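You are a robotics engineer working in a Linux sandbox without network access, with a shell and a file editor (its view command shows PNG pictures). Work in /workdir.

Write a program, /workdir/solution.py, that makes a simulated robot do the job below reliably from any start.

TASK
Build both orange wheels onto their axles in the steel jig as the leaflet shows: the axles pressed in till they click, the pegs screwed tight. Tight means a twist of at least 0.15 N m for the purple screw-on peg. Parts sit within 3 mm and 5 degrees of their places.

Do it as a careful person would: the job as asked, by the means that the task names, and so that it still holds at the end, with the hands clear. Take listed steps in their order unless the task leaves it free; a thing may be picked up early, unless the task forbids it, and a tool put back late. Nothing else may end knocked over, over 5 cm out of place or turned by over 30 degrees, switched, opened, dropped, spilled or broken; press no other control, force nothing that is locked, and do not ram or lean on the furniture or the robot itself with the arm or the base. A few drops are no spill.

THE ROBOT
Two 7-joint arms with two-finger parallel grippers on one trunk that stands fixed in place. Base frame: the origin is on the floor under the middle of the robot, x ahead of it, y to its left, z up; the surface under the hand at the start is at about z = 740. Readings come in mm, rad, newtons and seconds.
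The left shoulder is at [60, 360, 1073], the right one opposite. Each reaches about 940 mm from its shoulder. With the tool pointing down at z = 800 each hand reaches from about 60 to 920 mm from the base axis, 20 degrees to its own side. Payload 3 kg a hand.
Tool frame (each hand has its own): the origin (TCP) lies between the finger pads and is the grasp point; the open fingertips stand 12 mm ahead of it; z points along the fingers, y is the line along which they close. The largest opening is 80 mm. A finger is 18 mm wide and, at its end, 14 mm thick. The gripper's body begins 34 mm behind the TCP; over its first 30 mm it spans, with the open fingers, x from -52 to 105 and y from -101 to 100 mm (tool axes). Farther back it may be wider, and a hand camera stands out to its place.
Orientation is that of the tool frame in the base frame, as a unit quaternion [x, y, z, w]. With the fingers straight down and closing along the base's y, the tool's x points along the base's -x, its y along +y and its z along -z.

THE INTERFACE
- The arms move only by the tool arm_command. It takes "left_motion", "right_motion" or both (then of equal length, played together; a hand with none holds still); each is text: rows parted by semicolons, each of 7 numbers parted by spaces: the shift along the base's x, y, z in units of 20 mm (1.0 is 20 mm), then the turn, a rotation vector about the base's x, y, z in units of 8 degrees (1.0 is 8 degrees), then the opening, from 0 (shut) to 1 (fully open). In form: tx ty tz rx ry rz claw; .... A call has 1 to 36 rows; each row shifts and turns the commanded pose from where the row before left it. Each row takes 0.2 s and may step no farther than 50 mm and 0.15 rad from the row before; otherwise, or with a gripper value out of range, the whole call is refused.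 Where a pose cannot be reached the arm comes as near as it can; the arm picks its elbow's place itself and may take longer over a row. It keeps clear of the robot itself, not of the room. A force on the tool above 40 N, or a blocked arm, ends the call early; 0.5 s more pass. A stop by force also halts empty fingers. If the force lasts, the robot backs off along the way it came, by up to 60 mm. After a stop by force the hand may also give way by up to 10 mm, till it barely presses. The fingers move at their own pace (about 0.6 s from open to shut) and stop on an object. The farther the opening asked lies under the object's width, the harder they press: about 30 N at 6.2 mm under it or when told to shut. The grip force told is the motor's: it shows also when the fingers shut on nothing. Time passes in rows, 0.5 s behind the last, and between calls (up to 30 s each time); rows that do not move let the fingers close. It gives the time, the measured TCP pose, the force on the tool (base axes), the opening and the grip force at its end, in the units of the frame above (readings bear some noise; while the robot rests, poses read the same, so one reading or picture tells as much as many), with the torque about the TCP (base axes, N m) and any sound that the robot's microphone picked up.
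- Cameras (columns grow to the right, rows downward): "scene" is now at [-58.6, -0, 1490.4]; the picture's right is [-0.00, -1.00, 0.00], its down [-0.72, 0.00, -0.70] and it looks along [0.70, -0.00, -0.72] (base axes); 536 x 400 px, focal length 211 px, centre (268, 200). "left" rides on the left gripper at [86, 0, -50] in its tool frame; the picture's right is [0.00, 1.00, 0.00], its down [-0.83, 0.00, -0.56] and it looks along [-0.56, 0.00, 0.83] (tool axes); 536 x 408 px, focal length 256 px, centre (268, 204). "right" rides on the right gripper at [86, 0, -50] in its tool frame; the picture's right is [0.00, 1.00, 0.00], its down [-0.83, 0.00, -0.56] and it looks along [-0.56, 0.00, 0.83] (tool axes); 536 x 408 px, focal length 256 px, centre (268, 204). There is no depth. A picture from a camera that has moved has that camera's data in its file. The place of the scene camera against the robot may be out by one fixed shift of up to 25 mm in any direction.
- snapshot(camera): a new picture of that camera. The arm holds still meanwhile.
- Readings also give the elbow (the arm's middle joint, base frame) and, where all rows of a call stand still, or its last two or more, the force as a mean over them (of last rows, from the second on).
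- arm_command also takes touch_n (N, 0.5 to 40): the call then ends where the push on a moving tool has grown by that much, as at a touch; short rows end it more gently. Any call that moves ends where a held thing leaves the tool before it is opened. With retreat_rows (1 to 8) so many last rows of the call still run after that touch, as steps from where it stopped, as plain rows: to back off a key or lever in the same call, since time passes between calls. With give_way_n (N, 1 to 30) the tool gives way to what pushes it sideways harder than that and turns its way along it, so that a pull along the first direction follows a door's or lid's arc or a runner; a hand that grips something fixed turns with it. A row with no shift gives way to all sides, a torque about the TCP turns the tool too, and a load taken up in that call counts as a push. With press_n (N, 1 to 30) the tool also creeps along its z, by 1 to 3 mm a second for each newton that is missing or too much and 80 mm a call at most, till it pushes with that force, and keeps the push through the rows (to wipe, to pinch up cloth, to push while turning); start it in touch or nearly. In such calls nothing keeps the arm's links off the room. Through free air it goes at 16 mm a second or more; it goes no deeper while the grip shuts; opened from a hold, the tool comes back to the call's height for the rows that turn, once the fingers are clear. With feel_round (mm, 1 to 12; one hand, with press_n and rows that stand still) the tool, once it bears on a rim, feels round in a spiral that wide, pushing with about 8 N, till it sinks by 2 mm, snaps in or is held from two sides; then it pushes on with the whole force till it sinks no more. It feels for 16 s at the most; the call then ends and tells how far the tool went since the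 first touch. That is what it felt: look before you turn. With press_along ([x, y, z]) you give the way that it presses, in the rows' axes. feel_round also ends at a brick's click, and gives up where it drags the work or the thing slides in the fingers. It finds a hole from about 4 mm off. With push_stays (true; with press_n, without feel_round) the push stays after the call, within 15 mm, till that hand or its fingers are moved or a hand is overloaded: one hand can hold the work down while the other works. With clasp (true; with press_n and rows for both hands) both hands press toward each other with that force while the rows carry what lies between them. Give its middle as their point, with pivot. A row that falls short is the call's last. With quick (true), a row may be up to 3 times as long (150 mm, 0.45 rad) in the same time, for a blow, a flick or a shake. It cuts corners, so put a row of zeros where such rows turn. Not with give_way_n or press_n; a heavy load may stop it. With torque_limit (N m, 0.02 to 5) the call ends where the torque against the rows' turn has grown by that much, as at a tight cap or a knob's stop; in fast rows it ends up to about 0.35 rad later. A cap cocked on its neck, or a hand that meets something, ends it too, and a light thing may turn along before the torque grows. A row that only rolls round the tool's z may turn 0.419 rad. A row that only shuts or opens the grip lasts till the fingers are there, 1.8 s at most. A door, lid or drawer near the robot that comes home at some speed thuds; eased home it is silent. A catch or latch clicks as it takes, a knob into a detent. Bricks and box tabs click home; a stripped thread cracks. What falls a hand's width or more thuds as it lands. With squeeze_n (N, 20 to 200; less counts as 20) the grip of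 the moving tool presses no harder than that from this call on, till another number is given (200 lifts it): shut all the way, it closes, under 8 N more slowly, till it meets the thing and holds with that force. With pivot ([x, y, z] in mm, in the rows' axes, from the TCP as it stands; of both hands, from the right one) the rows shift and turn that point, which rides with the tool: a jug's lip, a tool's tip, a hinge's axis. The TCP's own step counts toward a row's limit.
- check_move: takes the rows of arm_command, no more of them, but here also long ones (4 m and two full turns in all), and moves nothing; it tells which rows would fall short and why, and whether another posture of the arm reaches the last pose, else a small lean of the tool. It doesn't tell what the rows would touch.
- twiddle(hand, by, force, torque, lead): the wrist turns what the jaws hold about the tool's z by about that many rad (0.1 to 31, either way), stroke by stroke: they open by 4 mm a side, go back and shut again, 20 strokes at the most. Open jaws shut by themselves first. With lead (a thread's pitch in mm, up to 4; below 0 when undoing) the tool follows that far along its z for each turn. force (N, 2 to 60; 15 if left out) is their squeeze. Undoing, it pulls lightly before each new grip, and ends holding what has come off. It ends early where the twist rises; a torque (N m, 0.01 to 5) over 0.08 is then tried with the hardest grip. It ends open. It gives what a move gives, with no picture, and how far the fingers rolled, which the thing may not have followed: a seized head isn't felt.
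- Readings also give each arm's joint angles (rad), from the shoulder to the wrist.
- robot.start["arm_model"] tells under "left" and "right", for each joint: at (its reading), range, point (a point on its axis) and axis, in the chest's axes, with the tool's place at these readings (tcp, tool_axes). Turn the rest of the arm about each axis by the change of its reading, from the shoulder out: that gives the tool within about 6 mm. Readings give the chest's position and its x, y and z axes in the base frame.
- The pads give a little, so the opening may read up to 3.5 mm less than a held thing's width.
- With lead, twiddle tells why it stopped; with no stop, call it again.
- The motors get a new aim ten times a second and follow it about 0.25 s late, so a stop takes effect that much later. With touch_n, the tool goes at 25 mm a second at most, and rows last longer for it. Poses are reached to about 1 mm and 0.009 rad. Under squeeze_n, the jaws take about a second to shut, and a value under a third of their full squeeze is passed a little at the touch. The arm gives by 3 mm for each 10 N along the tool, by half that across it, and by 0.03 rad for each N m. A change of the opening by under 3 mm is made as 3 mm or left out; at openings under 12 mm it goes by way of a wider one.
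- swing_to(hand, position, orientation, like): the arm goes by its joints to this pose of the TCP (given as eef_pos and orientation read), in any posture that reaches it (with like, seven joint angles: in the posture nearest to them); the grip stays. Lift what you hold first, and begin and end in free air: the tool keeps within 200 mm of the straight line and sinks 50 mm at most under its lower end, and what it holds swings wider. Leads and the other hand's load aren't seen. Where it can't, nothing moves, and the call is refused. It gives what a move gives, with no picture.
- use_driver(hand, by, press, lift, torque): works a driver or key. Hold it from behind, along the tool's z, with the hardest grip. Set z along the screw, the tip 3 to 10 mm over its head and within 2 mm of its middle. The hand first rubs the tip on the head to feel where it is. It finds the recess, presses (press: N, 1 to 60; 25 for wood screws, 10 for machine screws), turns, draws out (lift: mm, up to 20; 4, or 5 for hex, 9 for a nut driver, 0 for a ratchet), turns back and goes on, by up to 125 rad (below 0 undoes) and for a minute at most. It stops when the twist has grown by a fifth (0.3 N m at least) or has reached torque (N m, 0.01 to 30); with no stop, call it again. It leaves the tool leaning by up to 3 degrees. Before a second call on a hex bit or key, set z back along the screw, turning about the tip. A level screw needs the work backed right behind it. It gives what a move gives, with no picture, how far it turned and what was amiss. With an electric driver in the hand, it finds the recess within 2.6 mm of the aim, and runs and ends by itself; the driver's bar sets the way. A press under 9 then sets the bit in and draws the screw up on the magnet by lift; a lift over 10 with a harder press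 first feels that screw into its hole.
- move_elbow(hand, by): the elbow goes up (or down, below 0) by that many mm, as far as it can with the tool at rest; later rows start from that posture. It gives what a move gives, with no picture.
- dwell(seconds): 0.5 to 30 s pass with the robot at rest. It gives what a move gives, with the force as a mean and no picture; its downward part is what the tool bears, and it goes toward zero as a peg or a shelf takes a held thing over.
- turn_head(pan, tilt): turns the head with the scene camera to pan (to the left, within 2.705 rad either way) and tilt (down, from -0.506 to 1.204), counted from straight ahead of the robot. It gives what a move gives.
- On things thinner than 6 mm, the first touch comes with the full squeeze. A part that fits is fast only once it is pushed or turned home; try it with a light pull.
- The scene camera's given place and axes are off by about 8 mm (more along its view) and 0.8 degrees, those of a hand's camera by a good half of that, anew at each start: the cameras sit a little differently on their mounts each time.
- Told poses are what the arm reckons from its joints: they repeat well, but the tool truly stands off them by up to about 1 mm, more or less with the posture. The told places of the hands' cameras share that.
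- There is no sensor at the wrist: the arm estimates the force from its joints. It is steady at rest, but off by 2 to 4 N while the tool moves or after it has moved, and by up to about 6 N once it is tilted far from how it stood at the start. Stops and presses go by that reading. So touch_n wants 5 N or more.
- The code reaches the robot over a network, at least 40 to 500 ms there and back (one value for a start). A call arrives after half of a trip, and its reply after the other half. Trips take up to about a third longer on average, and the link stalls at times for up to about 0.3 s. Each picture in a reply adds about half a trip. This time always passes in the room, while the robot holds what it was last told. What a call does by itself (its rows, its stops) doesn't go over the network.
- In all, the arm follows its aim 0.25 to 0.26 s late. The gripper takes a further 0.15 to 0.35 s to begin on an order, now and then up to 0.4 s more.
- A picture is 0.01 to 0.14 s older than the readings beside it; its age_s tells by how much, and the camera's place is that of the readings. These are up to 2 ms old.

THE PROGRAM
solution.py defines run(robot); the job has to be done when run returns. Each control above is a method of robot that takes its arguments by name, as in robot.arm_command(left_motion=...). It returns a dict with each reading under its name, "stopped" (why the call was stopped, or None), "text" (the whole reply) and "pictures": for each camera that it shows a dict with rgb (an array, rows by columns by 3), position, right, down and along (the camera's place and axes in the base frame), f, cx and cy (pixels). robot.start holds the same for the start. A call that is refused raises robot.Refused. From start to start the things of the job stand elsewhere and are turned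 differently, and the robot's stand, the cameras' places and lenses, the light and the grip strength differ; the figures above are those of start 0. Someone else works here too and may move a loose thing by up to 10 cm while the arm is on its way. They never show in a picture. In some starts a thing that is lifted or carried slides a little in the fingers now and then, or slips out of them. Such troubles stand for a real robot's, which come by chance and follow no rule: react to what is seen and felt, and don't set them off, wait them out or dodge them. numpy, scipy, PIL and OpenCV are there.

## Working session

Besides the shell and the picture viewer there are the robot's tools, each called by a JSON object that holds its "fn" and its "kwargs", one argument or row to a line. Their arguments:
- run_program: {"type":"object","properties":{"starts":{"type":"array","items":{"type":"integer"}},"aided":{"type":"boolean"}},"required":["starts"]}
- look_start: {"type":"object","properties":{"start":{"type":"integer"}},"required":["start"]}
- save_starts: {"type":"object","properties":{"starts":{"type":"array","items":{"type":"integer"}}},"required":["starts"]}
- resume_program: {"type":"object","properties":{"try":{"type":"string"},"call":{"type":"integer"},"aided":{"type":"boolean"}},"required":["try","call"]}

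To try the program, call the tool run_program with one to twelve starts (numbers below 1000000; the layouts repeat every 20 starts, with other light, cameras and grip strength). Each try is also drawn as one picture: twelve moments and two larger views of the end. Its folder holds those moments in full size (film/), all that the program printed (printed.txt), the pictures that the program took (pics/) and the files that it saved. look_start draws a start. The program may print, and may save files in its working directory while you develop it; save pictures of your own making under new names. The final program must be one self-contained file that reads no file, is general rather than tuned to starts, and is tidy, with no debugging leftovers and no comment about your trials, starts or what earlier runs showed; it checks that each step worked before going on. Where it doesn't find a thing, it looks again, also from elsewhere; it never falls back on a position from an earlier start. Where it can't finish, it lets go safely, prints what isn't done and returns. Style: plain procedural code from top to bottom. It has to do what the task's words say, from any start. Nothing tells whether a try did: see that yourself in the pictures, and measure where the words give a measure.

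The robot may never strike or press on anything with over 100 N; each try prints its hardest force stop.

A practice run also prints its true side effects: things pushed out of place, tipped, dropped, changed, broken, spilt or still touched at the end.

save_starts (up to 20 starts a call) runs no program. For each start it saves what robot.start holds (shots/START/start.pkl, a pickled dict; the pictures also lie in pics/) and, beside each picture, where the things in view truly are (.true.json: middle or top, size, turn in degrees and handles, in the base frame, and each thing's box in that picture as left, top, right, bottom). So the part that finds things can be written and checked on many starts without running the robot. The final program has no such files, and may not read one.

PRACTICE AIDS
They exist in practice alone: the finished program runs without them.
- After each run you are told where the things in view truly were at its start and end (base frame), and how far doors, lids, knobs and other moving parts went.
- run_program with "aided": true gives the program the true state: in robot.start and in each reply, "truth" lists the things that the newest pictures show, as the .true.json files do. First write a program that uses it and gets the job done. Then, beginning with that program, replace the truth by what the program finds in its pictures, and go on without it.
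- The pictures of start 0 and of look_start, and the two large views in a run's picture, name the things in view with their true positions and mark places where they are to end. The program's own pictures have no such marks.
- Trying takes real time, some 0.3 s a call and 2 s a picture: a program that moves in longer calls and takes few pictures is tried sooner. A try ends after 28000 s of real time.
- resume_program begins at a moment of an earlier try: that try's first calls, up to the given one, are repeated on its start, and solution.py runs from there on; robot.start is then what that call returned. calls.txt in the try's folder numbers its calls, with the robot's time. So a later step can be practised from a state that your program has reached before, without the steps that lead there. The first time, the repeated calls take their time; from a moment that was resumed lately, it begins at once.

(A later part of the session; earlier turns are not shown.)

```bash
        levels = np.linspace(foot, top, 2 * int(np.clip(2 * (top - foot) / r, 4, 16)) + 1)[1::2]
        for angle in np.arccos(np.minimum(r / far, 1)) * [[[1]], [[-1]]]:
            points = pixels(r, angle, levels)
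            add(points, np.gradient(points, axis=1), pixels(0, angle, levels), far > r, cue)
    for r, z, cue in shape["rings"]:
        add_circle(r, z, (height - z) * z > 0, cue)
    if kind == "wheel":
        r, thick = shape["tyre"]
        out, up = far * np.cos(angles) - r, abs(height)
        graze = np.arctan2(up, out) - np.arccos(np.minimum(thick / np.hypot(out, up), 1))
        add_circle(r + thick * np.cos(graze), thick * np.sin(graze) * np.sign(height), True, 1)
    return [np.concatenate(column, 1) for column in zip(*curves)]


def likeness(views, kind, places, axes=Z):
    """How well the views bear out a part at each of these poses: 0 not at all, over 1 very well."""
    places, axes = np.broadcast_arrays(np.atleast_2d(places), axes)
    if len(places) > 300:
        return np.concatenate([likeness(views, kind, places[k:k + 300], axes[k:k + 300])
                               for k in range(0, len(places), 300)])
    total, seen = np.zeros((2, len(places)))
    for view in views:
        some = (abs(project(view, places) - view["centre"]) < view["centre"] + 10).all(1)
        if not some.any():
            continue
        points, normals, shows, cues = outline(view, kind, places[some], axes[some])
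        length = np.linalg.norm(normals, axis=-1) * shows + 1e-9
        weight = length * sample(view["free"], points)
        normals = unit(normals)
        nx, ny = normals[..., 0], normals[..., 1]
        edge = sample(view["edge"], points)
        edge = edge[..., 0] * (nx * nx - ny * ny) + edge[..., 1] * 2 * nx * ny
        image = view[KINDS[kind]["map"]]
        step = np.tanh(sum(sample(image, points - k * normals) - sample(image, points + k * normals)
                           for k in (1, 2)) / 2)
        total[some] += (edge * weight).sum(1) / length.sum(1)
        total[some] += (step * weight * cues).sum(1) / ((length * abs(cues)).sum(1) + 1)
        seen[some] += weight.sum(1) / length.sum(1)
    return total / np.maximum(seen, .6 * min(len(views), 2))


def climb(score, seeds, spread, count=64, rounds=9):
    """Random search for the highest score, from the best of the seeds on. Gives the point and its score."""
    best = np.atleast_2d(seeds).astype(float)
    best = best[np.argsort(-score(best))[:3]]
    middle, shape = best[0], np.diag(spread).astype(float)
    for k in range(rounds):
        tried = np.vstack([best, middle + RANDOM.normal(size=(count * (1 if k else 3), len(middle))) @ shape.T])
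        scores = score(tried)
        elite = tried[np.argsort(-scores)[:count // 8]]
        best, middle = elite[:3], elite.mean(0)
        shape = np.linalg.cholesky(np.cov(elite.T) + .15 * shape @ shape.T + 1e-12 * np.eye(len(middle)))
    return best[0], scores.max()


# ---------------------------------------------------------------------------------------------
# Finding things in views
# ---------------------------------------------------------------------------------------------
def is_taken(places, but=None):
    """Whether a known part stands at these places already."""
    taken = np.zeros(len(places), bool)
    for thing in THINGS:
        if thing is not but and "map" in KINDS[thing["kind"]]:
            taken |= apart(places, thing["place"]) < KINDS[thing["kind"]]["size"][0] + 3
    return taken


def spot(views, kind, height, most):
    """The places of upright things with their middle at that height, the likeliest first."""
    radius, sure = KINDS[kind]["size"][0], KINDS[kind]["sure"]
    pitch = 1.2 + radius / 25
    seeds = []
    for view in views:
        hint = blur(view[KINDS[kind]["map"].replace("shine", "odd")], radius * .7) * view["free"]
        places = cast(view, np.argwhere(hint[::2, ::2] > .08)[:, ::-1] * 2., height)
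        seeds.append(places[apart(places, view["eye"]) < 1.9 * (view["eye"][2] - height)])
    seeds = np.unique(np.round(np.vstack(seeds) / pitch), axis=0) * (pitch, pitch, 0) + Z * height
    seeds = seeds[~is_taken(seeds)]
    scores, found = likeness(views, kind, seeds), []
    while len(found) < most + 2 and scores.max(initial=0) > sure / 2:
        found.append(fit_level(views, kind, seeds[scores.argmax()], pitch / 2))
        scores[apart(seeds, seeds[scores.argmax()]) < 2 * radius + 5] = 0
    return [place for place, score in sorted(found, key=lambda f: -f[1]) if score > sure][:most]


def fit_level(views, kind, place, spread):
    """The best place at the same height for an upright thing, and its likeness there."""
    shift, score = climb(lambda xy: likeness(views, kind, place + xy @ [X, Y]),
                         RANDOM.normal(size=(int(10 + 60 * spread ** 2), 2)) * spread, (.7, .7), 32, 6)
    return place + shift @ [X, Y], score


def fit_pose(views, kind, places, axes):
    """The best pose of a part that rests anyhow, from these guesses on: place, axis and likeness."""
    floors = BOARD["place"][2] + np.array([-BOARD_THICK, 0, PLATE_THICK])

    def score(poses):
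        upright = unit(poses[:, 3:])[:, 2]
        foot = poses[:, 2] - under(kind, upright)
        square = np.exp(-(np.sin(2 * np.arccos(np.clip(upright, -1, 1))) / .15) ** 2)
        resting = np.exp(-(abs(foot[:, None] - floors).min(1) / 1.5) ** 2)
        return (likeness(views, kind, poses[:, :3], unit(poses[:, 3:])) + .04 * (square + resting - 2)
                - ramp(foot, floors[0] - 2, floors[0] - 20))

    pose, best = climb(score, np.c_[places, axes], (1.5, 1.5, 1.5, .07, .07, .07), 96, 12)
    place, axis = pose[:3], unit(pose[3:])
    if score(np.r_[place, -axis][None])[0] > best + 1e-6 or (is_two_sided(kind) and axis[2] < 0):
        axis = -axis
    return place, Z if axis[2] > np.cos(4 * DEG) and kind != "wheel" else axis, best


def is_two_sided(kind):
    return kind != "peg" and "axle" not in kind


def blobs(view, part):
    """Pixels where something like that part shows, and where nothing known explains it."""
    kind, board = part["kind"], BOARD["place"][2]
    name = KINDS[kind]["map"].replace("shine", "odd")
    pixels = np.indices(view[name].shape)[::-1].reshape(2, -1).T
    ground = cast(view, pixels, board).reshape(view[name].shape + (3,))
    hint = (view[name] * view["free"] * (apart(ground, view["eye"]) < 1.9 * (view["eye"][2] - board)))
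    if name not in HUES:
        before = min(BOARD["views"], key=lambda old: np.linalg.norm(old["eye"] - view["eye"]))
        hint *= 1 - sample(cv2.dilate(before[name] * before["free"], np.ones((5, 5))), project(before, ground))
    for thing in THINGS:
        if thing is not part and (thing["kind"] == kind or (thing["kind"] == "pin" and name not in HUES)):
            blot(hint, project(view, hull(thing["kind"], np.zeros(3), thing["axis"]) * 1.2 + thing["place"]))
    wide = KINDS[kind]["size"][0] * view["f"] / (view["eye"][2] - board)
    hint = blur(hint, .7 * wide)
    peaks = np.argwhere((hint > .04) & (hint == cv2.dilate(hint, np.ones((2 * int(wide) + 9,) * 2))))
    return sorted(peaks[:, ::-1], key=lambda p: -hint[p[1], p[0]])[:4]


def find_loose(views, part):
    """The likeliest pose of a part anywhere in the newest of the views: place, axis and likeness."""
    kind, count = part["kind"], 1500
    radius, half = KINDS[kind]["size"]
    best = (part["place"], part["axis"], 0)
    tilts = {"wheel": [0, 15], "peg": [0, 90, 180]}.get(kind, [0, 30, 90])
    for pixel, tilt in itertools.product(blobs(views[-1], part), tilts):
        tilt = (tilt + RANDOM.normal(size=count) * (10 if tilt % 90 else 2)) * DEG
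        way = RANDOM.uniform(0, 2 * np.pi, count)
        axes = np.c_[np.sin(tilt) * np.cos(way), np.sin(tilt) * np.sin(way), np.cos(tilt)]
        heights = BOARD["place"][2] + RANDOM.choice([-BOARD_THICK, 0, PLATE_THICK], count) + under(kind, axes[:, 2])
        places = cast(views[-1], pixel[None], heights[:, None]) + RANDOM.normal(size=(count, 2)) @ [X, Y] * (2 + radius / 8)
        places += axes * (1, 1, 0) * RANDOM.uniform(-1, 1, (count, 1)) * max(0, half - 1.5 * radius)
        found = fit_pose(views, kind, places, axes)
        twins = [thing["place"] for thing in THINGS if thing is not part and thing["kind"] == kind]
        if found[2] > best[2] and all(np.linalg.norm(found[0] - place) > 1.5 * radius for place in twins + part["missed"]):
            best = found
    return best


def find_pads(views):
    """Sets where a hand's camera sits, from the dark finger pads in its views."""
    # Edges of a pad (y counts from its face): from, to, and a step from the dark side to the light one.
    edges = np.array([[(8.1, 9.5, -5.7), (8.1, 9.5, 10), (0, .5, 0)],
                      [(-8.1, 8.05, -5.7), (8.1, 8.05, -5.7), (0, .6, 0)],
                      [(8.1, 1, 10), (8.1, 9.5, 10), (0, 0, .6)],
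                      [(-8.1, 1, -5.7), (-8.1, 8, -5.7), (0, 0, -.5)]])
    along = np.linspace(.08, .92, 8)[:, None, None]

    def shade(view, tcps, side, step):
        points = edges[:, 0] * (1 - along) + edges[:, 1] * along + step * edges[:, 2] + Y * view["gap"] / 2
        seen = tcps[:, None] + view["turn"].apply(points.reshape(-1, 3) * (1, side, 1)) @ view["axes"]
        return sample(view["shine"], seen[..., :2] / seen[..., 2:] * view["f"] + view["centre"])

    def contrast(tcps, step):
        return sum(np.tanh((shade(view, tcps, side, step) - shade(view, tcps, side, -step)) / 2).mean(1)
                   for view in views for side in (1, -1))

    mount = MOUNT[views[0]["hand"]]
    seeds = np.vstack([mount["tcp"], mount["tcp"] + RANDOM.normal(size=(12000, 3)) * (5, 5, 10)])
    rough, _ = climb(lambda tcps: contrast(tcps, 3), seeds, (1, 1, 2))
    mount["tcp"], _ = climb(lambda tcps: contrast(tcps, 1), rough, (.7, .7, 1.5), 96, 12)
    for view in views:
        place_camera(view)


def calibrate(views, board):
    """Turns a hand's camera till its views agree on where the coloured parts are. Gives the board's height."""
    mount = MOUNT[views[0]["hand"]]
    find_pads(views)
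    marks = [(view, kind, place, project(view, place[None])) for view in views
             for kind in ("bearing", "gold spacer", "red spacer", "wheel")
             for place in spot([view], kind, board + WAITING[kind], 2)]
    same = np.array([[a[1] == b[1] and apart(a[2], b[2]) < 20 for b in marks] for a in marks], float)
    if same.sum() < len(marks) + 8:
        raise Trouble("too few parts show to set the camera by")

    def misfit(x):
        mount["turn"] = x[:3]
        for view in views:
            place_camera(view)
        places = np.vstack([cast(view, pixel, x[3] + WAITING[kind]) for view, kind, _, pixel in marks])
        far = np.linalg.norm(places - [mark[0]["eye"] for mark in marks], axis=1, keepdims=True)
        scatter = (places - same @ places / same.sum(1, keepdims=True)) * 180 / far
        return np.r_[scatter.ravel(), x[:3] * 25, (x[3] - board) / 20]

    best = least_squares(misfit, np.r_[mount["turn"], board], loss="soft_l1", f_scale=.3, x_scale=(.01, .01, .01, 1)).x
    misfit(best)
    return best[3]


# ---------------------------------------------------------------------------------------------
# Moving
# ---------------------------------------------------------------------------------------------
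def reading(hand, name):
    return np.array(NOW["readings"][f"{hand}_{name}"], float)


def pose_of(hand):
    return reading(hand, "eef_pos"), Rot.from_quat(reading(hand, "orientation"))


def note(reply):
    """Keeps the readings of a reply. Gives why the call was stopped, or an empty text."""
    NOW["readings"] = reply
    NOW["clicks"] += any(word in str(reply.get("heard")) for word in ("snap", "click"))
    return reply["stopped"] or ""


def look(hand):
    picture = NOW["robot"].snapshot(camera=hand)["pictures"][hand]
    return read_picture(hand, picture, *pose_of(hand), reading(hand, "finger_gap"))


def pointing(yaw, lean=0):
    """Fingers down, turned by yaw about the vertical; the hand leans to its camera's side."""
    return Rot.from_euler("yz", (np.pi - lean, yaw))


def outward(hand, place):
    """The direction from the shoulder to a place, as a yaw."""
    return np.arctan2(place[1] - SHOULDER[1] * SIDE[hand], place[0] - SHOULDER[0])


def unfold(hand, place, turn):
    """A pose as seven numbers: place, tilt as a rotation vector, and yaw within the range of the wrist."""
    tilt = swing(-Z, turn.apply(Z))
    closing = (tilt.inv() * turn).apply(Y)
    middle = outward(hand, place) - SIDE[hand] * 45 * DEG
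    return np.r_[place, tilt.as_rotvec(), middle + wrap(np.arctan2(-closing[0], closing[1]) - middle)]


def move(hand, poses, step=45, rest=0, **guard):
    """Goes through poses (place, turn, opening). Gives why it was stopped, or an empty text."""
    arm, rows, length = ARMS[hand], [], 0
    for place, turn, gap in poses:
        start, end = unfold(hand, arm["place"], arm["turn"]), unfold(hand, place, turn)
        shift, tilt, yaw = np.split(end - start, [3, 6])
        count = int(max(np.linalg.norm(shift) / step, (np.linalg.norm(tilt) + abs(yaw[0])) / .14)) + 1
        way = np.linspace(start, end, count + 1)
        turns = Rot.from_rotvec(way[:, 3:6]) * Rot.from_rotvec(way[:, 6:] * Z) * pointing(0)
        rows += [np.r_[shift / count / 20, spin / (8 * DEG), gap / 80] for spin in (turns[1:] * turns[:-1].inv()).as_rotvec()]
        length += np.linalg.norm(shift)
        arm.update(place=np.array(place, float), turn=turn, gap=gap, parked=False)
    rows += [np.r_[np.zeros(6), arm["gap"] / 80]] * rest
    for k in range(0, len(rows), 36):
        text = "; ".join(" ".join(f"{value:.5f}" for value in row) for row in rows[k:k + 36])
        stopped = note(NOW["robot"].arm_command(**{f"{hand}_motion": text}, **guard))
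        if stopped:
            break
    if stopped or "press_n" in guard:
        forget_aim(hand)
    elif length > 10 and not guard:
        correct_aim(hand)
    if arm["load"] and ("left the tool" in stopped or reading(hand, "finger_gap") < 3):
        arm["load"]["part"].update(place=arm["place"], lost=True)
        arm["load"] = None
        raise Trouble("it slipped out of the fingers")
    return stopped


def forget_aim(hand):
    """After a stop or a press, only the measured pose tells what is commanded."""
    place, turn = pose_of(hand)
    ARMS[hand].update(place=place, turn=turn, trust=0)


def correct_aim(hand):
    """Rows count from the commanded pose, so each free move is used to know that one better."""
    arm = ARMS[hand]
    place, turn = pose_of(hand)
    arm["short"] = np.linalg.norm(place - arm["place"]) if arm["trust"] else 0
    arm["trust"] = 1 if arm["short"] > 3 else min(arm["trust"] + 1, 10)
    arm["place"] = arm["place"] + (place - arm["place"]) / arm["trust"]
    arm["turn"] = Rot.from_rotvec((turn * arm["turn"].inv()).as_rotvec() / arm["trust"]) * arm["turn"]


def shift(hand, by, **how):
    arm = ARMS[hand]
    return move(hand, [(arm["place"] + by, arm["turn"], arm["gap"])], **how)


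def set_jaws(hand, gap):
    ARMS[hand]["gap"] = gap
    shift(hand, 0)


def press(hand, force, **how):
    """Pushes straight down, then takes the push off again."""
    move(hand, [], rest=2 if how else 5, press_n=force, press_along=[0, 0, -1], **how)
    shift(hand, Z * (0 if how else .4 * force))
    forget_aim(hand)


def boxes(gap):
    spread = np.zeros_like(HAND)
    spread[:2, [1, 4]] = gap / 2
    return HAND + spread


def corners(gap):
    return np.array([(box[x], side * box[4], box[z]) for box in boxes(gap)[:-1]
                     for x in (0, 3) for side in (1, -1) for z in (2, 5)])


def obstacles(part=None, stack=None):
    """Points on all known things but that part and what belongs to that stack."""
    return np.vstack([np.zeros(3)] + [hull(thing["kind"], thing["place"], thing["axis"]) for thing in THINGS
                                      if thing is not part and not thing.get("lost")
                                      and (stack is None or thing["stack"] is not stack)])


def travel(hand, place, turn, gap=None, rest=2):
    """Goes up, across over everything on the way, and down to a pose."""
    arm, load = ARMS[hand], ARMS[hand]["load"]
    gap = arm["gap"] if gap is None else gap
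    points = obstacles(load and load["part"])
    outside = corners(gap)
    if load:
        outside = np.vstack([outside, hull(load["part"]["kind"], load["place"], load["axis"])])
    for margin in (15, 60):
        way = np.linspace(arm["place"], place, 20)
        tops = points[apart(points[:, None], way).min(1) < 125, 2]
        hang = max(-posture.apply(outside)[:, 2].min() for posture in (arm["turn"], turn))
        height = max(arm["place"][2], place[2], tops.max(initial=TABLE + 50) + hang + margin)
        poses = [(at_height(arm["place"], height), arm["turn"], arm["gap"]), (at_height(place, height), turn, gap),
                 (place, turn, gap)]
        if not move(hand, poses, 35 if load else 45, rest) and arm["short"] < 6:
            return
    raise Trouble("the arm does not get there")


def make_room(hand):
    """Sends the other hand to its own side."""
    for other in SIDE:
        if other != hand and not ARMS[other]["parked"]:
            travel(other, *by_board(other, -170, 320, 170), rest=0)
            ARMS[other]["parked"] = True


def by_board(hand, ahead, aside, up, yaw=0, lean=0):
    """A pose given from midway between the wheels, mirrored for the right hand; angles in degrees."""
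    return (BOARD["place"] + np.array([ahead, aside * SIDE[hand], up]) @ BOARD["axes"],
            pointing(BOARD["yaw"] + yaw * DEG * SIDE[hand], lean * DEG))


def awkwardness(hand, place, turn, gap, points):
    """What speaks against a pose: reach, the twist of the wrist, nearness to things and to what is not known."""
    fingers = turn.apply(Z)
    wrist = place - 207 * fingers - SHOULDER * (1, SIDE[hand], 1)
    stretch = np.linalg.norm(wrist - 88 * unit(wrist - fingers * (wrist @ fingers)))
    twist = (unfold(hand, place, turn)[6] - outward(hand, place)) / DEG
    cost = 10 * max(0, stretch - REACH) + abs(twist) / 15 + 10 * max(0, abs(twist + 45 * SIDE[hand]) - 148)

    local = turn.inv().apply(points - place)
    local[:, 1] = abs(local[:, 1])
    low, high = np.split(boxes(gap)[:, None], 2, axis=2)
    cost += 5 * max(0, 8 - np.maximum(low - local, local - high).max(2).min())

    body = (place + turn.apply(corners(gap)[16:]) - BOARD["place"]) @ BOARD["axes"].T
    beyond = np.c_[body[:, :2] - BOARD["high"], BOARD["low"] - body[:, :2]]
    over = body[:, 2] + BOARD_THICK * (beyond.min(0).max() > 0)
    return cost + 10 * max(0, 4 - over.min()) + .25 * max(0, (beyond[:, [0, 1, 3]].max(1) - np.minimum(.7 * over, 110)).max())


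# ---------------------------------------------------------------------------------------------
# Looking round
# ---------------------------------------------------------------------------------------------
# Poses to look from, as by_board takes them. The further ones are for what the first do not show.
FIRST_LOOKS = [(-270, 230, 240, 0, -15), (-150, 270, 190), (-90, 60, 150, -10), (-100, 250, 135, -50), (-90, 300, 140, 40)]
FURTHER_LOOKS = [(-130, 0, 260), (-20, 150, 200, 0, 10), (-50, 400, 230), (-220, 400, 200, 30), (-260, 30, 170, -40, -15),
                 (-150, 200, 160, 70), (-30, 300, 300, -20, 10)]


def find_board():
    """Finds the board by the two wheels on it, from high up."""
    wheels = []
    for ahead, aside in ((540, 230), (660, 300), (460, 380)):
        for hand in SIDE:
            travel(hand, np.array([ahead, aside * SIDE[hand], TABLE + 350.]), pointing(0), 80)
            view = look(hand)
            find_pads([view])
            wheels += spot([view], "wheel", TABLE + BOARD_THICK + WAITING["wheel"], 2)
        wheels.sort(key=lambda place: place[1])
        if wheels and apart(wheels[0], wheels[-1]) > 200:
            left = unit(wheels[-1] - wheels[0])
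            BOARD.update(place=at_height((wheels[0] + wheels[-1]) / 2, TABLE + BOARD_THICK),
                         axes=np.array([np.cross(left, Z), left, Z]), yaw=np.arctan2(-left[0], left[1]))
            return
    raise Trouble("the wheels are not to be seen")


def look_from(hand, where):
    make_room(hand)
    travel(hand, *by_board(hand, *where), 80)
    return look(hand)


def take_stock():
    """Sets both cameras, and finds all parts and the jig."""
    views, heights = [], []
    for hand in SIDE:
        own = [look_from(hand, where) for where in FIRST_LOOKS]
        heights.append(calibrate(own, calibrate(own, BOARD["place"][2])))
        views += own
    BOARD.update(place=at_height(BOARD["place"], np.mean(heights)), views=views)

    further = [(hand, where) for where in FURTHER_LOOKS for hand in SIDE]
    for kind, count in (("wheel", 2), ("bearing", 4), ("gold spacer", 2), ("red spacer", 2), ("peg", 2),
                        ("black socket", 1), ("holder", 2), ("silver socket", 1), ("core tube", 2)):
        add_found(views, kind, count)
        while len(all_of(kind)) < count:
            if not further:
                raise Trouble(f"a {kind} is not to be seen")
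            views.append(look_from(*further.pop(0)))
            add_found(views, kind, count)

    for thing in THINGS[:]:
        if "grip" in KINDS[thing["kind"]] and not thing["loose"]:
            add_thing("pin", at_height(thing["place"], BOARD["place"][2] + KINDS["pin"]["size"][1]))
    silver, black = all_of("silver socket")[0]["place"], all_of("black socket")[0]["place"]
    for share in np.linspace(-.2, 1.2, 8):
        add_thing("plate", at_height(silver + share * (black - silver), BOARD["place"][2] + PLATE_THICK / 2))

    def standing(kind, holder):
        return at_height(holder["place"], BOARD["place"][2] + KINDS[kind]["size"][1])

    holders = sorted(all_of("holder"), key=lambda holder: likeness(views, "black axle", standing("black axle", holder))[0])
    for kind, holder in zip(("silver axle", "black axle"), holders):
        add_thing(kind, standing(kind, holder))
    laid_out = (np.array([thing["place"] for thing in THINGS if not thing["loose"]]) - BOARD["place"]) @ BOARD["axes"].T
    BOARD.update(low=laid_out.min(0)[:2] - 55, high=laid_out.max(0)[:2] + 55)


def all_of(kind):
    return [thing for thing in THINGS if thing["kind"] == kind]


def add_found(views, kind, count):
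    """Adds the things of a kind that show in the views, up to that many in all."""
    if kind in WAITING:
        for place in spot(views, kind, BOARD["place"][2] + WAITING[kind], count - len(all_of(kind))):
            add_thing(kind, place)
        return
    for view in views * count:
        if len(all_of(kind)) < count:
            part = add_thing(kind, np.zeros(3), loose=True)
            others = [other for other in views if other is not view and other["hand"] == view["hand"]]
            part["place"], part["axis"], score = find_loose(others + [view], part)
            if score < KINDS[kind]["sure"]:
                THINGS.pop()


def seek(part):
    """Looks for a part that is not where it was, from the nearest places first."""
    kind, views = part["kind"], []
    looks = [(hand, where) for where in FIRST_LOOKS + FURTHER_LOOKS for hand in SIDE]
    looks.sort(key=lambda one: apart(by_board(one[0], *one[1])[0], part["place"]) + 150 * (one[1] in FURTHER_LOOKS))
    for hand, where in looks:
        views = views[-2:] + [look_from(hand, where)]
        back, score = fit_level(views, kind, part["home"], 1)
        tried = any(apart(back, place) < 5 for place in part["missed"])
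        place, axis, score = max(find_loose(views, part), (back, Z, 0 if tried else score), key=lambda found: found[2])
        if score > KINDS[kind]["sure"] * (1.4 if len(views) < 2 else 1.15):
            part.update(place=place, axis=axis, loose=True, lost=False)
            return
    raise Trouble("it is not to be seen")


def bare_places(hand):
    """Places in front of the board where the table shows bare."""
    places, points = [], obstacles(ARMS[hand]["load"]["part"])
    for ahead, aside in itertools.product((-90, -125), (60, 130, 200, 270)):
        place = by_board(hand, BOARD["low"][0] + ahead, aside, -BOARD_THICK)[0]
        patch = place + np.moveaxis(np.mgrid[-60:61:3, -60:61:3], 0, -1) @ [X, Y]
        shows = max((sample(view["free"] * (1 - view["odd"]), project(view, patch)).mean() for view in BOARD["views"]))
        if shows > .97 and apart(points, place).min() > 80:
            places.append(place)
    return places


# ---------------------------------------------------------------------------------------------
# Picking up and setting down
# ---------------------------------------------------------------------------------------------
def is_upright(part):
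    return part["axis"][2] > .7


def opening(kind):
    return KINDS[kind]["grip"][0] + (5 if kind == "wheel" else 12)


def grip_pose(part, yaw, lean, higher):
    """The pose that grips a part across its axis, as deep as what it rests on allows."""
    kind, axis = part["kind"], part["axis"]
    along = KINDS[kind]["size"][1] - KINDS[kind]["grip"][1] + higher
    closing = pointing(yaw).apply(Y)
    if abs(axis[2]) > .7:
        up = axis * np.sign(axis[2])
        closing, place = unit(closing - up * (closing @ up)), part["place"] + up * along
    else:
        up, across = Z, unit(np.cross(axis, Z))
        closing = across if across @ closing > 0 else -across
        place = part["place"] + axis * (0 if is_two_sided(kind) else along + 3)
    fingers = Rot.from_rotvec(-lean * closing).apply(-up)
    if kind == "wheel":
        floor = place @ up - FINGERTIP
    elif part["loose"]:
        floor = part["place"] @ up - under(kind, axis @ up) + .8
    else:
        floor = BOARD["place"][2] + 2.5
    place = place + up * max(0, floor + FINGERTIP * np.cos(lean) + HAND[0, 3] * abs(np.sin(lean)) - place @ up)
    return place, Rot.from_matrix(np.c_[np.cross(closing, fingers), closing, fingers])


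def plan_grip(hand, part, stack):
    """The best yaw, lean and height of a grip. A lying part is taken so that it can be stood up."""
    kind, points = part["kind"], obstacles(part)
    points = np.vstack([np.zeros(3), points[apart(points, part["place"]) < 220]])
    leans = np.array([0, 4, 8, 12, 16, 20, 24, -8, -16, -24, -32, -40]) * DEG
    goal = stack["place"] + Z * 35
    onward = {lean: abs(lean) / DEG + awkwardness(hand, goal, pointing(outward(hand, goal) + np.pi * (lean < 0), lean),
                                                 0, np.zeros((1, 3))) for lean in leans}

    def cost(grip):
        place, turn = grip_pose(part, *grip)
        held = turn.inv().apply(part["axis"])
        slants = np.arctan2([held[0], -held[0]], [-held[2], held[2]])[:1 + is_two_sided(kind)] / DEG
        later = onward[grip[1]] if is_upright(part) else (abs(slants) + 35 * (slants < 0)).min() / 2
        return awkwardness(hand, place, turn, opening(kind), points) + later + grip[2] / 2

    yaws = outward(hand, part["place"]) + np.arange(0, 360, 15) * DEG
    return min(itertools.product(yaws, leans, (0, 6, 12) if "axle" in kind else (0,)), key=cost)


def locate(views, part):
    """Corrects a part's pose from near views. Gives how far off it was."""
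    kind, axis = part["kind"], Z
    if part["loose"]:
        place, axis, score = fit_pose(views, kind, part["place"] + RANDOM.normal(size=(1200, 3)) * np.linspace(0, 5, 1200)[:, None],
                                      part["axis"] + RANDOM.normal(size=(1200, 3)) * np.linspace(0, .15, 1200)[:, None])
    else:
        kind = "holder" if "axle" in kind else kind
        place, score = fit_level(views, kind, at_height(part["place"], BOARD["place"][2] + WAITING[kind]), 2.5)
        place = at_height(place, part["place"][2])
    if score < KINDS[kind]["sure"]:
        part["lost"] = True
        part["missed"].append(part["place"])
        raise Trouble("it is not where it was")
    off = np.linalg.norm(place - part["place"]) + 20 * np.linalg.norm(np.cross(axis, part["axis"]))
    part.update(place=place, axis=axis)
    return off


def pick_up(hand, part, stack):
    kind = part["kind"]
    width, gap = KINDS[kind]["grip"][0], opening(kind)
    make_room(hand)
    for _ in range(5):
        grip, views = plan_grip(hand, part, stack), []
        place, turn = grip_pose(part, *grip)
        if part["loose"]:
            twist = unfold(hand, place, turn)[6] - outward(hand, place) + SIDE[hand] * 45 * DEG
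            travel(hand, place + Z * 90, turn * Rot.from_rotvec(Z * np.sign(twist) * 60 * DEG), 70)
            views.append(look(hand))
        travel(hand, place + Z * 55, turn, max(gap, 45))
        views.append(look(hand))
        if locate(views, part) > 8:
            continue
        place, turn = grip_pose(part, *grip)
        clear = part["place"][2] + under(kind, -part["axis"][2]) + FINGERTIP + 8
        move(hand, [(at_height(place, max(clear, place[2] + 8)), turn, gap)], 25, 2)
        if not part["loose"] or is_still_there(look(hand), part):
            break
    else:
        raise Trouble("it does not keep still")

    if move(hand, [(place, turn, gap)], 5, touch_n=6):
        if reading(hand, "eef_pos")[2] > place[2] + (2 if kind == "wheel" else 3.5):
            add_thing("pin", reading(hand, "eef_pos") + turn.apply(Y) * (gap / 2 + 10) - Z * 15)
            raise Trouble("something is in the way of the hand")
        shift(hand, Z * 1.5)
    set_jaws(hand, 0)
    if not -4.5 < reading(hand, "finger_gap") - width < 3:
        part["lost"] = True
        part["missed"] += [part["place"]] * int(reading(hand, "finger_gap") < 3)
        set_jaws(hand, gap)
        raise Trouble("the fingers did not close on it")
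    tcp, turn = pose_of(hand)
    ARMS[hand]["load"] = dict(part=part, place=turn.inv().apply(part["place"] - tcp) * (1, 0, 1),
                              axis=unit(turn.inv().apply(part["axis"]) * (1, 0, 1)))
    part["missed"] = []


def is_still_there(view, part):
    near = part["place"] + np.array(list(itertools.product(np.linspace(-1.2, 1.2, 5), repeat=2))) @ [X, Y]
    scores = likeness([view], part["kind"], np.vstack([near, part["place"] + RANDOM.normal(size=(400, 2)) @ [X, Y] * 4]), part["axis"])
    return scores[:len(near)].max() > max(.8 * KINDS[part["kind"]]["sure"], scores.max() - .1)


def check_load(view):
    """Sees whether the held part has slid or tipped between the pads."""
    load = ARMS[view["hand"]]["load"]
    kind, turn = load["part"]["kind"], view["turn"]
    view = dict(view, free=np.pad(np.ones_like(view["free"][3:-3, 3:-3]), 3))
    down = unit(turn.inv().apply(-Z) * (1, 0, 1))

    def moved(changes):
        return (load["place"] + changes[:, :2] @ [down, np.cross(Y, down)],
                Rot.from_rotvec(changes[:, 2:] * Y).apply(load["axis"]))

    def score(changes):
        places, axes = moved(changes)
        doubt = np.log1p((changes / (1.5, .3, .03)) ** 2) @ (.015, .05, .025) * KINDS[kind]["sure"]
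        return likeness([view], kind, view["tcp"] + turn.apply(places), turn.apply(axes)) - doubt

    seeds = RANDOM.normal(size=(2500, 3)) * (6 + KINDS[kind]["grip"][1] / 2, 1, .1) * np.linspace(0, 1.5, 2500)[:, None]
    seeds[:, 0] = abs(seeds[:, 0])
    change, _ = climb(score, seeds, (.7, .4, .03))
    change *= abs(change) > (.9, 1.2, 2 * DEG if kind == "wheel" else 4 * DEG)
    (load["place"],), (load["axis"],) = moved(change[None])


def let_go(hand, gap):
    """Opens the fingers; the part is taken to stay where it is."""
    load, (tcp, turn) = ARMS[hand]["load"], pose_of(hand)
    load["part"].update(place=tcp + turn.apply(load["place"]), axis=turn.apply(load["axis"]), loose=True)
    ARMS[hand]["load"] = None
    set_jaws(hand, gap)


def set_down(hand):
    """Sets the held part on the table, as nearly upright as the hand can; it tips the rest of the way."""
    load = ARMS[hand]["load"]
    part, kind = load["part"], load["part"]["kind"]
    points, gap = obstacles(part), min(80, opening(kind) + (0 if kind == "wheel" else 12))
    options = []
    for floor, sign in itertools.product(bare_places(hand), (1, -1)[:1 + is_two_sided(kind)]):
        slant = np.arctan2(sign * load["axis"][0], -sign * load["axis"][2])
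        for yaw, tilt in itertools.product((-120, -90, -60, 60, 90, 120), np.linspace(0, np.clip(slant, -1.3, 1.3), 25)):
            turn = pointing(outward(hand, floor) + yaw * DEG, -tilt)
            place = floor + Z * under(kind, np.cos(slant - tilt)) - turn.apply(load["place"])
            place[2] = max(place[2], floor[2] - turn.apply(corners(0)[:8])[:, 2].min())
            options.append((abs(slant - tilt) / DEG + awkwardness(hand, place, turn, gap, points), place, turn, floor))
    if not options:
        raise Trouble("there is no room to set it down")
    _, place, turn, floor = min(options, key=lambda option: option[0])
    travel(hand, place + Z * 25, turn, rest=1)
    shift(hand, -Z * 26, step=3, touch_n=5)
    let_go(hand, gap)
    shift(hand, -turn.apply(Z) * 45, step=15)
    part.update(place=floor + Z * KINDS[kind]["size"][1], lost=abs(part["axis"][2]) < .7, axis=Z)


# ---------------------------------------------------------------------------------------------
# Building
# ---------------------------------------------------------------------------------------------
def plan_stack(colour, spacer):
    """What goes onto the axle of that colour, in the leaflet's order, with the height of each part's foot."""
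    socket, axle = all_of(f"{colour} socket")[0], f"{colour} axle"
    mouth = socket["place"] + Z * KINDS[socket["kind"]]["size"][1]
    steps, level = [(axle, mouth[2] - SOCKET_DEPTH)], mouth[2] - SOCKET_DEPTH + HEAD_THICK
    for kind in (spacer, "bearing", "core tube", "bearing", spacer, "peg"):
        steps.append((kind, level))
        level += 2 * KINDS[kind]["size"][1]
    steps.insert(4, ("wheel", steps[2][1]))
    socket["stack"] = dict(name=axle, place=mouth, steps=steps, mark=socket, hand=hand_for(mouth), done=0,
                           tip=steps[0][1] + 2 * KINDS[axle]["size"][1])
    return socket["stack"]


def hand_for(place):
    return "left" if (place - BOARD["place"]) @ BOARD["axes"][1] > 0 else "right"


def sight_stack(view, stack):
    """Corrects where an axle stands, by the uppermost thing round it that shows well."""
    kind, height = stack["mark"]["kind"], stack["mark"]["place"][2]
    place, score = fit_level([view], kind, at_height(stack["place"], height), 1.5)
    if score > KINDS[kind]["sure"]:
        stack["place"] = at_height(.3 * stack["place"] + .7 * place, stack["place"][2])


def holding_at(hand, stack, foot, yaw=0):
    """The pose that holds the load upright on the line of an axle, its foot at that height."""
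    load, turn = ARMS[hand]["load"], ARMS[hand]["turn"]
    turn = Rot.from_rotvec(Z * yaw) * swing(turn.apply(load["axis"]), Z) * turn
    return at_height(stack["place"], foot + KINDS[load["part"]["kind"]]["size"][1]) - turn.apply(load["place"]), turn


def foot_of_load(hand):
    load, (tcp, turn) = ARMS[hand]["load"], pose_of(hand)
    return tcp + turn.apply(load["place"] - load["axis"] * KINDS[load["part"]["kind"]]["size"][1])


def put_on(hand, stack, seat):
    """Slips the held part over the axle, or presses a held axle into its socket, and lets go."""
    part = ARMS[hand]["load"]["part"]
    kind, clicks = part["kind"], NOW["clicks"]
    mouth = stack["place"][2] if "axle" in kind else stack["tip"]
    points = obstacles(part, stack)
    yaw = min(np.arange(-180, 180, 15) * DEG, key=lambda yaw: abs(yaw) / DEG / 10 + awkwardness(
        hand, *holding_at(hand, stack, depths(hand, stack, seat)[0], yaw), opening(kind), points))
    for attempt in range(4):
        above = 12 if is_two_sided(kind) else 25
        travel(hand, *holding_at(hand, stack, mouth + above, 0 if attempt else yaw))
        view = look(hand)
        check_load(view)
        if kind not in ("wheel", "peg"):
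            sight_stack(view, stack)
        move(hand, [(*holding_at(hand, stack, mouth + 4), 0)], 20)
        aside = np.clip(stack["place"] - foot_of_load(hand), -2, 2) * (.6, .6, 0)
        goal, enough = depths(hand, stack, seat)
        place, turn = holding_at(hand, stack, mouth + 2)
        move(hand, [(place + aside, turn, 0), (place + aside + Z * (goal - mouth - 2), turn, 0)], 4, touch_n=9)
        for _ in range(2):
            if foot_of_load(hand)[2] > enough and NOW["clicks"] == clicks:
                press(hand, 10, feel_round=3 + attempt)
        if "axle" in kind:
            for force in (17, 22, 27):
                if NOW["clicks"] == clicks:
                    press(hand, force)
        if NOW["clicks"] > clicks if "axle" in kind else foot_of_load(hand)[2] < enough:
            let_go(hand, opening(kind))
            return
        shift(hand, Z * (mouth + above - foot_of_load(hand)[2]), step=10)
    raise Trouble("it does not go on")


def depths(hand, stack, seat):
    """How low the held part's foot is to be brought, and how low it must come to be safely on."""
    kind = ARMS[hand]["load"]["part"]["kind"]
    if "axle" in kind:
        return seat - 1, seat + 3
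    if kind == "wheel":
        return seat - 1, seat + 3
    if kind == "peg":
        return stack["tip"] - THREAD_LEAD_IN - 2, stack["tip"] - THREAD_LEAD_IN + 1.2
    top = max(foot + 2 * KINDS[below]["size"][1] for below, foot in stack["steps"][1:stack["done"]] + [(kind, 0)])
    tcp_over_foot = holding_at(hand, stack, 0)[0][2]
    goal = max(max(seat, top) + max(0, 16 - tcp_over_foot), stack["tip"] - PALM - tcp_over_foot)
    return goal, max(goal + 2, stack["tip"] - 2 * KINDS[kind]["size"][1] - 6)


def height_on_axle(hand, stack, kind, seat):
    """Looks from above at how far over its seat a part is on an axle. Gives None if it is not there."""
    arm, half = ARMS[hand], KINDS[kind]["size"][1]
    place = at_height(arm["place"], stack["tip"] + (80 if kind == "peg" else 40))
    move(hand, [(place - Z * 10, arm["turn"], arm["gap"]), (place, arm["turn"], max(arm["gap"], 45))], 30, 3)
    view = look(hand)

    def score(poses):
        doubt = np.log1p((poses[:, [0, 1, 3, 4]] / (.6, .6, .03, .03)) ** 2).sum(1) * .04
        return likeness([view], kind, at_height(stack["place"], seat + half) + poses[:, :3], unit(Z + poses[:, 3:] @ [X, Y])) - doubt

    seeds = RANDOM.normal(size=(1500, 5)) * (.6, .6, 0, .1, .1) * RANDOM.uniform(0, 1.5, (1500, 1))
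    seeds[:, 2] = RANDOM.uniform(-2, stack["tip"] - seat + 1, len(seeds))
    pose, best = climb(score, seeds, (.4, .4, .7, .02, .02))
    return (pose[2] if best > .7 * KINDS[kind]["sure"] else None), view


def push_down(hand, stack, kind, seat):
    """Pushes a ring that hangs on an axle down with the fingertips, one on either side of the axle."""
    top = max(seat + 2 * KINDS[kind]["size"][1] + FINGERTIP - 1, stack["tip"] - PALM)
    travel(hand, at_height(stack["place"], stack["tip"] + 32), ARMS[hand]["turn"], 22 if kind == "wheel" else 10)
    shift(hand, Z * (top - ARMS[hand]["place"][2]), step=4, touch_n=12)


def is_seated(hand, part, stack, seat, felt):
    """Checks that a part has come down onto its seat; felt tells that it was let go safely on the axle."""
    kind = part["kind"]
    if "axle" in kind:
        return felt
    for _ in range(3):
        over, view = height_on_axle(hand, stack, kind, seat)
        if over is None and not felt:
            return False
        if kind == "peg" or over is None or over < 2.5:
            return True
        push_down(hand, stack, kind, seat)
    return False


def build_in(stack, kind, seat):
    """Gets one part onto its axle, looking for it and standing it up again as often as need be."""
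    left = BOARD["axes"][1] * SIDE[stack["hand"]]
    part = max((thing for thing in all_of(kind) if not thing["stack"]), key=lambda thing: thing["place"] @ left)
    why = "it does not stay upright"
    for _ in range(9):
        try:
            for hand in SIDE:
                if ARMS[hand]["load"]:
                    set_down(hand)
            if part.get("lost"):
                seek(part)
            hand = hand_for(part["place"] + 40 * left)
            pick_up(hand, part, stack)
            if not is_upright(part):
                continue
            put_on(hand, stack, seat)
            felt = True
        except Trouble as trouble:
            why, felt = str(trouble), False
            print(f"{kind} for the {stack['name']}: {why}")
            if not part.get("lost") or apart(part["place"], stack["place"]) > 25:
                continue
        if is_seated(hand, part, stack, seat, felt):
            part.update(place=at_height(stack["place"], seat + KINDS[kind]["size"][1]), axis=Z, stack=stack, lost=False)
            if kind != "core tube" and "axle" not in kind:
                stack["mark"] = part
            return part
        part["lost"] = True
    raise Trouble(f"{kind} for the {stack['name']}: {why}")


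def screw_tight(stack, peg, seat):
    """Turns the peg down its thread till the twist has risen and the peg is seen to sit on the spacer."""
    hand, half = stack["hand"], KINDS["peg"]["size"][1]
    over = stack["tip"] - THREAD_LEAD_IN - seat
    make_room(hand)
    for _ in range(4):
        peg["place"] = at_height(stack["place"], seat + over + half)
        travel(hand, peg["place"] + Z * (half + 40), pointing(outward(hand, peg["place"])), opening("peg"))
        sight_stack(look(hand), stack)
        turn = ARMS[hand]["turn"]
        top = at_height(stack["place"], seat + over + 2 * half)
        move(hand, [(top + Z * 20, turn, opening("peg"))], 20)
        move(hand, [(top - Z * 10, turn, opening("peg"))], 5, touch_n=6)
        for _ in range(3):
            stopped = note(NOW["robot"].twiddle(hand=hand, by=20, force=20, torque=TWIST, lead=THREAD_PITCH))
            if stopped:
                break
        forget_aim(hand)
        set_jaws(hand, opening("peg"))
        over, _ = height_on_axle(hand, stack, "peg", seat)
        if over is None:
            break
        if "rose to the torque" in stopped and over < 1.8:
            peg["place"] = at_height(stack["place"], seat + half)
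            return
    raise Trouble(f"the peg on the {stack['name']} does not get tight")


def run(robot):
    for known in (NOW, ARMS, MOUNT, BOARD, THINGS):
        known.clear()
    NOW.update(robot=robot, readings=robot.start, clicks=0)
    for hand in SIDE:
        ARMS[hand] = dict(gap=min(80., float(reading(hand, "finger_gap"))), load=None, parked=False, short=0)
        forget_aim(hand)
    stacks = []
    try:
        find_board()
        take_stock()
        stacks = [plan_stack("silver", "gold spacer"), plan_stack("black", "red spacer")]
        for step, stack in itertools.product(range(len(stacks[0]["steps"])), stacks):
            kind, seat = stack["steps"][step]
            part = build_in(stack, kind, seat)
            if kind == "peg":
                screw_tight(stack, part, seat)
            stack["done"] += 1
        print("Both wheels are built, the axles have clicked in and the pegs are tight.")
    except (Trouble, robot.Refused) as trouble:
        print(f"Stopped: {trouble}.")
        for stack in stacks:
            print(f"Not done on the {stack['name']}:", ", ".join(kind for kind, _ in stack["steps"][stack["done"]:]) or "nothing")
    make_room(None)
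E
cat > tail.py <<'E'


# ---- development only ----
import pickle as _pk, time as _time, traceback as _tb, builtins as _b, sys as _sys
np.set_printoptions(precision=1, suppress=True, linewidth=220)
_D = dict(n=0, calls=0, t=_time.time())
def _log(*a):
    with open('log.txt', 'a') as f: _b.print(*a, file=f)
def print(*a):
    _log('PRINT', *a); _b.print(*a)
def _short(x):
    if isinstance(x, dict):
        return ('<%s %s %s>' % (x['kind'], x['place'], (x['axis'] * 100).round().astype(int)) if 'kind' in x else '<%s %s>' % (x['name'][:6], x['place'][:2]) if 'steps' in x else 'v%s' % x.get('n'))
    if isinstance(x, (list, tuple)): return '(' + ' '.join(_short(y) for y in x) + ')'
    if isinstance(x, (float, np.floating)): return '%.2f' % x
    return str(x)
def _wrap(name, extra=None):
    f = globals()[name]
    def g(*a, **k):
        t = _time.process_time(); before = _short(a)
        if name in ('build_in', 'seek', 'set_down', 'screw_tight', 'push_down'): _log('==', name, before)
        r = f(*a, **k)
        _log('  #', name, before, '->', _short(r), extra(*a) if extra else '', '%.1fs' % (_time.process_time() - t))
        return r
    globals()[name] = g
def _true(v, kind, p):
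    c = [t for t in (_D.get('truth') or []) if all(w in t['name'] for w in kind.split()) and (kind != 'wheel' or 'scooter' in t['name'])]
    if not c: return ''
    t = min(c, key=lambda t: np.linalg.norm(t['centre'] - p)); return 'TRUE %s tilt %s' % (np.r_[t['centre'][:2], np.mean(t['foot_top_z'])], t['tilt'])
def _load(v):
    l = ARMS[v['hand']]['load']; p = v['tcp'] + v['turn'].apply(l['place'])
    return '%s %.1f deg at %s %s' % (l['place'], np.arctan2(l['axis'][0], -l['axis'][2]) / DEG, p, _true(v, l['part']['kind'], p))
for _n, _e in dict(build_in=None, seek=lambda p: _short(p) + _true(0, p['kind'], p['place']), set_down=None, screw_tight=None, push_down=None, calibrate=None, find_loose=None, plan_grip=None,
                   locate=lambda v, p: _short(p) + ' %.2f ' % likeness(v, p['kind'], p['place'], p['axis'])[0] + _true(v, p['kind'], p['place']), is_still_there=None, check_load=_load,
                   pick_up=lambda h, p, s: '%s %.1f deg' % (ARMS[h]['load']['place'], np.arctan2(ARMS[h]['load']['axis'][0], -ARMS[h]['load']['axis'][2]) / DEG),
                   sight_stack=lambda v, s: _short(s) + ' %.2f' % likeness([v], s['mark']['kind'], at_height(s['place'], s['mark']['place'][2]))[0], height_on_axle=None,
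                   take_stock=lambda: '%s %s' % (BOARD['place'], [(t['kind'][:8], t['place'].round(1).tolist()) for t in THINGS if t['kind'] not in ('pin', 'plate')])).items():
    _wrap(_n, _e)
_look = look
def look(hand):
    v = _look(hand); v['n'] = _D['n']; return v
class _Robot:
    def __init__(s, robot): s.r = robot; s.start = {k: v for k, v in robot.start.items() if k != 'truth'}; s.Refused = robot.Refused
    def snapshot(s, camera):
        r = s.r.snapshot(camera=camera); _D['n'] += 1; _D['calls'] += 1; _D['truth'] = r.get('truth')
        tag = _sys._getframe(3).f_code.co_name.replace('_', '')
        state = dict(ARMS=ARMS, MOUNT=MOUNT, THINGS=THINGS, BOARD={k: v for k, v in BOARD.items() if k != 'views'})
        _pk.dump(dict(pic=r['pictures'][camera], hand=camera, tag=tag, read={k: v for k, v in NOW['readings'].items() if k != 'pictures'}, truth=r.get('truth'), state=state), open('s%03d_%s.pkl' % (_D['n'], tag), 'wb'))
        return r
    def __getattr__(s, name):
        def call(**k):
            r = getattr(s.r, name)(**k); _D['calls'] += 1
            h = k.get('hand') or ('left' if 'left_motion' in k else 'right'); p = np.array(r[h + '_eef_pos'])
            l = ARMS[h]['load']; R = Rot.from_quat(r[h + '_orientation'])
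            _log(_D['calls'], h[0], {a: b for a, b in k.items() if 'motion' not in a and 'along' not in a and a != 'hand'} or '', p, 'e', p - ARMS[h]['place'], 'F', r[h + '_wrist_force'], 'g', r[h + '_finger_gap'],
                 'foot %s' % (p + R.apply(l['place'] - l['axis'] * KINDS[l['part']['kind']]['size'][1])) if l else '', 't', r['time_s'], '%.0f' % (_time.time() - _D['t']),
                 (r['stopped'] or '').split('): ')[-1][:60], *['%s=%s' % (a, r[a]) for a in ('heard', 'fingers rolled', 'strokes') if a in r])
            return r
        return call
_run = run
def run(robot):
    try: _run(_Robot(robot))
    except Exception: _log(_tb.format_exc()); raise
E
cat > mk.sh <<'E'
#!/bin/bash
# mk.sh [extra tail files]  -> /workdir/solution.py
cd /workdir/dev; cat main.py tail.py "$@" > ../solution.py; python -c "import ast;ast.parse(open('../solution.py').read())"
E
chmod +x mk.sh; ./mk.sh; wc -l main.py
cat > t5.py <<'E'
import main,pickle,glob,time,sys
from main import *
from geo2 import board
cv2.setNumThreads(1)
np.set_printoptions(precision=1,suppress=True,linewidth=220)
def load(f):
    d=pickle.load(open(f,'rb')); h=d['hand']; r=d['read']
    v=read_picture(h,d['pic'],np.array(r[h+'_eef_pos']),Rot.from_quat(r[h+'_orientation']),r[h+'_finger_gap'])
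    v.update(rgb=d['pic']['rgb'],truth=d.get('truth'),file=f,tag=d['tag']); return v
def one(run):
    for k in(NOW,ARMS,MOUNT,BOARD,THINGS): k.clear()
    F=sorted(glob.glob(run+'/s*.pkl')); Q=[F[i] for i in(0,1,0,3,4,5,6,1,7,8,9,10)]
    main.travel=lambda *a,**k:None; main.make_room=lambda h:None; main.look=lambda h:load(Q.pop(0))
    t=time.time(); find_board(); take_stock(); t=time.time()-t
    T=sum([v['truth'] for v in BOARD['views']],[]); o=[]
    for th in THINGS:
        c=[u for u in T if all(w in u['name'] for w in th['kind'].split())]
        if 'socket' in th['kind']: c=[dict(centre=board(run)+[-50,70 if 'silver' in th['kind'] else -70,773],tilt=0)]
        if c:
            u=min(c,key=lambda u:np.linalg.norm(u['centre']-th['place'])); e=th['place']-u['centre']
            if th['kind']=='peg' or abs(e).max()>1.5: o.append(f"{th['kind']} {e} {th['axis']} {u['tilt']}")
    st=[plan_stack("silver", "gold spacer"), plan_stack("black", "red spacer")]; g=[]; t2=time.time()
    for th in THINGS:
        if 'grip' in KINDS[th['kind']]:
            h=hand_for(th['place']); s=st[0 if th['kind'][:4] in('silv','gold') else 1 if th['kind'][:3] in('bla','red') else h=='right']
            y,l,hi=plan_grip(h,th,s); y=wrap(y-outward(h,th['place']))
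            if abs(y)+abs(l)+hi>.01: g.append(f"{th['kind'][:4]}{h[0]}({y/DEG:.0f},{l/DEG:.0f},{hi})")
    return f"{run[-2:]} {t:.0f}s {time.time()-t2:.0f}s {BOARD['place']} {o}\n    {' '.join(g)}"
if __name__=='__main__':
    from multiprocessing import Pool
    for o in Pool(2).imap(one,sorted(glob.glob('../runs/008*'))): print(o)
E
export OMP_NUM_THREADS=1 OPENBLAS_NUM_THREADS=1; time python t5.py
```

```text
1115 main.py
22 39s 2s [743.5  36.2 751.7] ['peg [ 0.1 -0.   0.1] [0. 0. 1.] 0', 'peg [ 0.2  0.  -0.1] [0. 0. 1.] 0']
    bearl(90,12,0) bearr(-15,0,0) goldl(15,0,0) goldr(15,0,0) red r(-45,4,0) red l(15,0,0) silvr(0,0,6)
23 43s 2s [744.1  34.8 752.3] ['peg [ 0.4 -0.3  0.1] [0. 0. 1.] 0', 'peg [0.5 0.1 0.6] [0. 0. 1.] 0']
    bearr(-15,0,0) goldr(15,0,0) red r(-45,4,0) pegl(30,0,0) silvr(0,0,6)
24 41s 2s [696.5 -14.5 752.2] ['peg [ 0.6 -0.5  0.6] [0. 0. 1.] 0', 'peg [0.  0.1 0.6] [0. 0. 1.] 0']
    goldl(-15,0,0) goldr(-15,0,0) red l(15,0,0) red r(-45,0,0) pegl(90,16,0) pegr(-75,0,0) silvr(0,0,6)
26 40s 2s [696.1  84.8 752.1] ['peg [-0.1 -0.5  0. ] [0. 0. 1.] 0', 'peg [ 0.6 -0.9  0.4] [ 0. -1.  0.] 90']
    red r(15,0,0) pegl(60,0,0) pegr(0,24,0) corel(60,0,0) corer(-15,0,0) silvr(0,0,6)
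27 39s 2s [794.2  36.8 751.4] ['peg [-0.1  0.7 -0.3] [0. 0. 1.] 0', 'peg [ 0.2 -0.2 -0.2] [0. 0. 1.] 0']
    bearr(-45,0,0) bearl(30,0,0) goldr(-15,0,0) red l(-30,0,0) pegl(60,0,0) silvr(0,4,6)
28 39s 2s [801.5  86.4 752.4] ['peg [-0.3  1.   1.2] [0. 0. 1.] 0', 'peg [ 0.2 -0.1  0.5] [0. 0. 1.] 0', 'silver socket [ 141.8 -547.6    0.4] [0. 0. 1.] 0']
    wheel(-90,-40,0) bearl(-165,-40,0) bearl(-60,-40,0) goldl(-105,-40,0) red l(-30,0,0) red r(-30,0,0) pegl(-30,-40,0) pegr(-45,0,0) corel(-150,-40,0) silvr(0,8,6)
29 43s 2s [839.3 -14.5 751.5] ['peg [-0.2  0.2  0. ] [0. 0. 1.] 0', 'peg [ 0.1 -0.1 -0. ] [0. 0. 1.] 0', 'silver socket [ 141.4 -547.4   -0.5] [0. 0. 1.] 0']
    wheel(-105,-40,0) wheer(0,4,0) bearl(-150,-40,0) bearl(-60,-40,0) goldl(-105,-40,0) goldr(0,12,0) red l(45,4,0) red r(-45,4,0) pegl(-135,-40,0) corel(-135,-40,0) silvr(0,12,6) blacl(0,16,0)
31 40s 2s [696.1 -59.5 751.6] ['peg [0.7 0.6 0.1] [0. 0. 1.] 0', 'peg [0.6 0.1 0.1] [0. 0. 1.] 0']
    bearl(-15,0,0) goldl(-15,0,0) red l(15,0,0) pegl(90,0,0) pegr(-75,0,0) corel(75,0,0) silvr(0,0,6)
32 36s 2s [848.1  32.3 752. ] ['peg [-0.2  0.1  0.5] [-1.  0. -0.] 90', 'peg [ 0.6 -1.   0.6] [0. 0. 1.] 0']
    wheer(0,8,0) wheel(0,4,0) bearr(-15,0,0) goldr(-15,8,0) red r(30,0,0) pegl(0,24,0) pegr(-75,0,0) silvr(0,16,6) blacl(0,12,0)
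33 36s 2s [748.5  32.4 751.8] ['peg [-0.1  0.   0.2] [-1.   0.1  0. ] 90', 'peg [ 0.5  0.3 -0. ] [0. 0. 1.] 0']
    bearr(-15,0,0) goldl(15,0,0) goldr(15,0,0) red r(-45,4,0) pegl(0,24,0) silvr(0,0,6)
35 36s 2s [696.2  83.2 752. ] ['peg [ 0.2 -0.1  0.1] [0. 0. 1.] 0', 'peg [-0.4 -0.4  0.7] [-1. -0.  0.] 90']
    red r(15,0,0) pegl(60,8,0) pegr(0,24,0) corer(-15,0,0) corel(60,0,0) silvr(0,0,6)
37 34s 2s [795.8 -61.2 752. ] ['peg [ 0.9  0.7 -0.3] [-0.1  1.   0. ] 90', 'peg [0.7 0.4 0.6] [0. 0. 1.] 0']
    goldl(-15,0,0) red r(-30,0,0) red l(15,4,0) pegl(0,24,0) pegr(-75,0,0) corel(-30,0,0) silvr(0,0,6) blacl(0,4,0)
real	4m7.673s
user	8m8.037s
sys	0m0.380s
```

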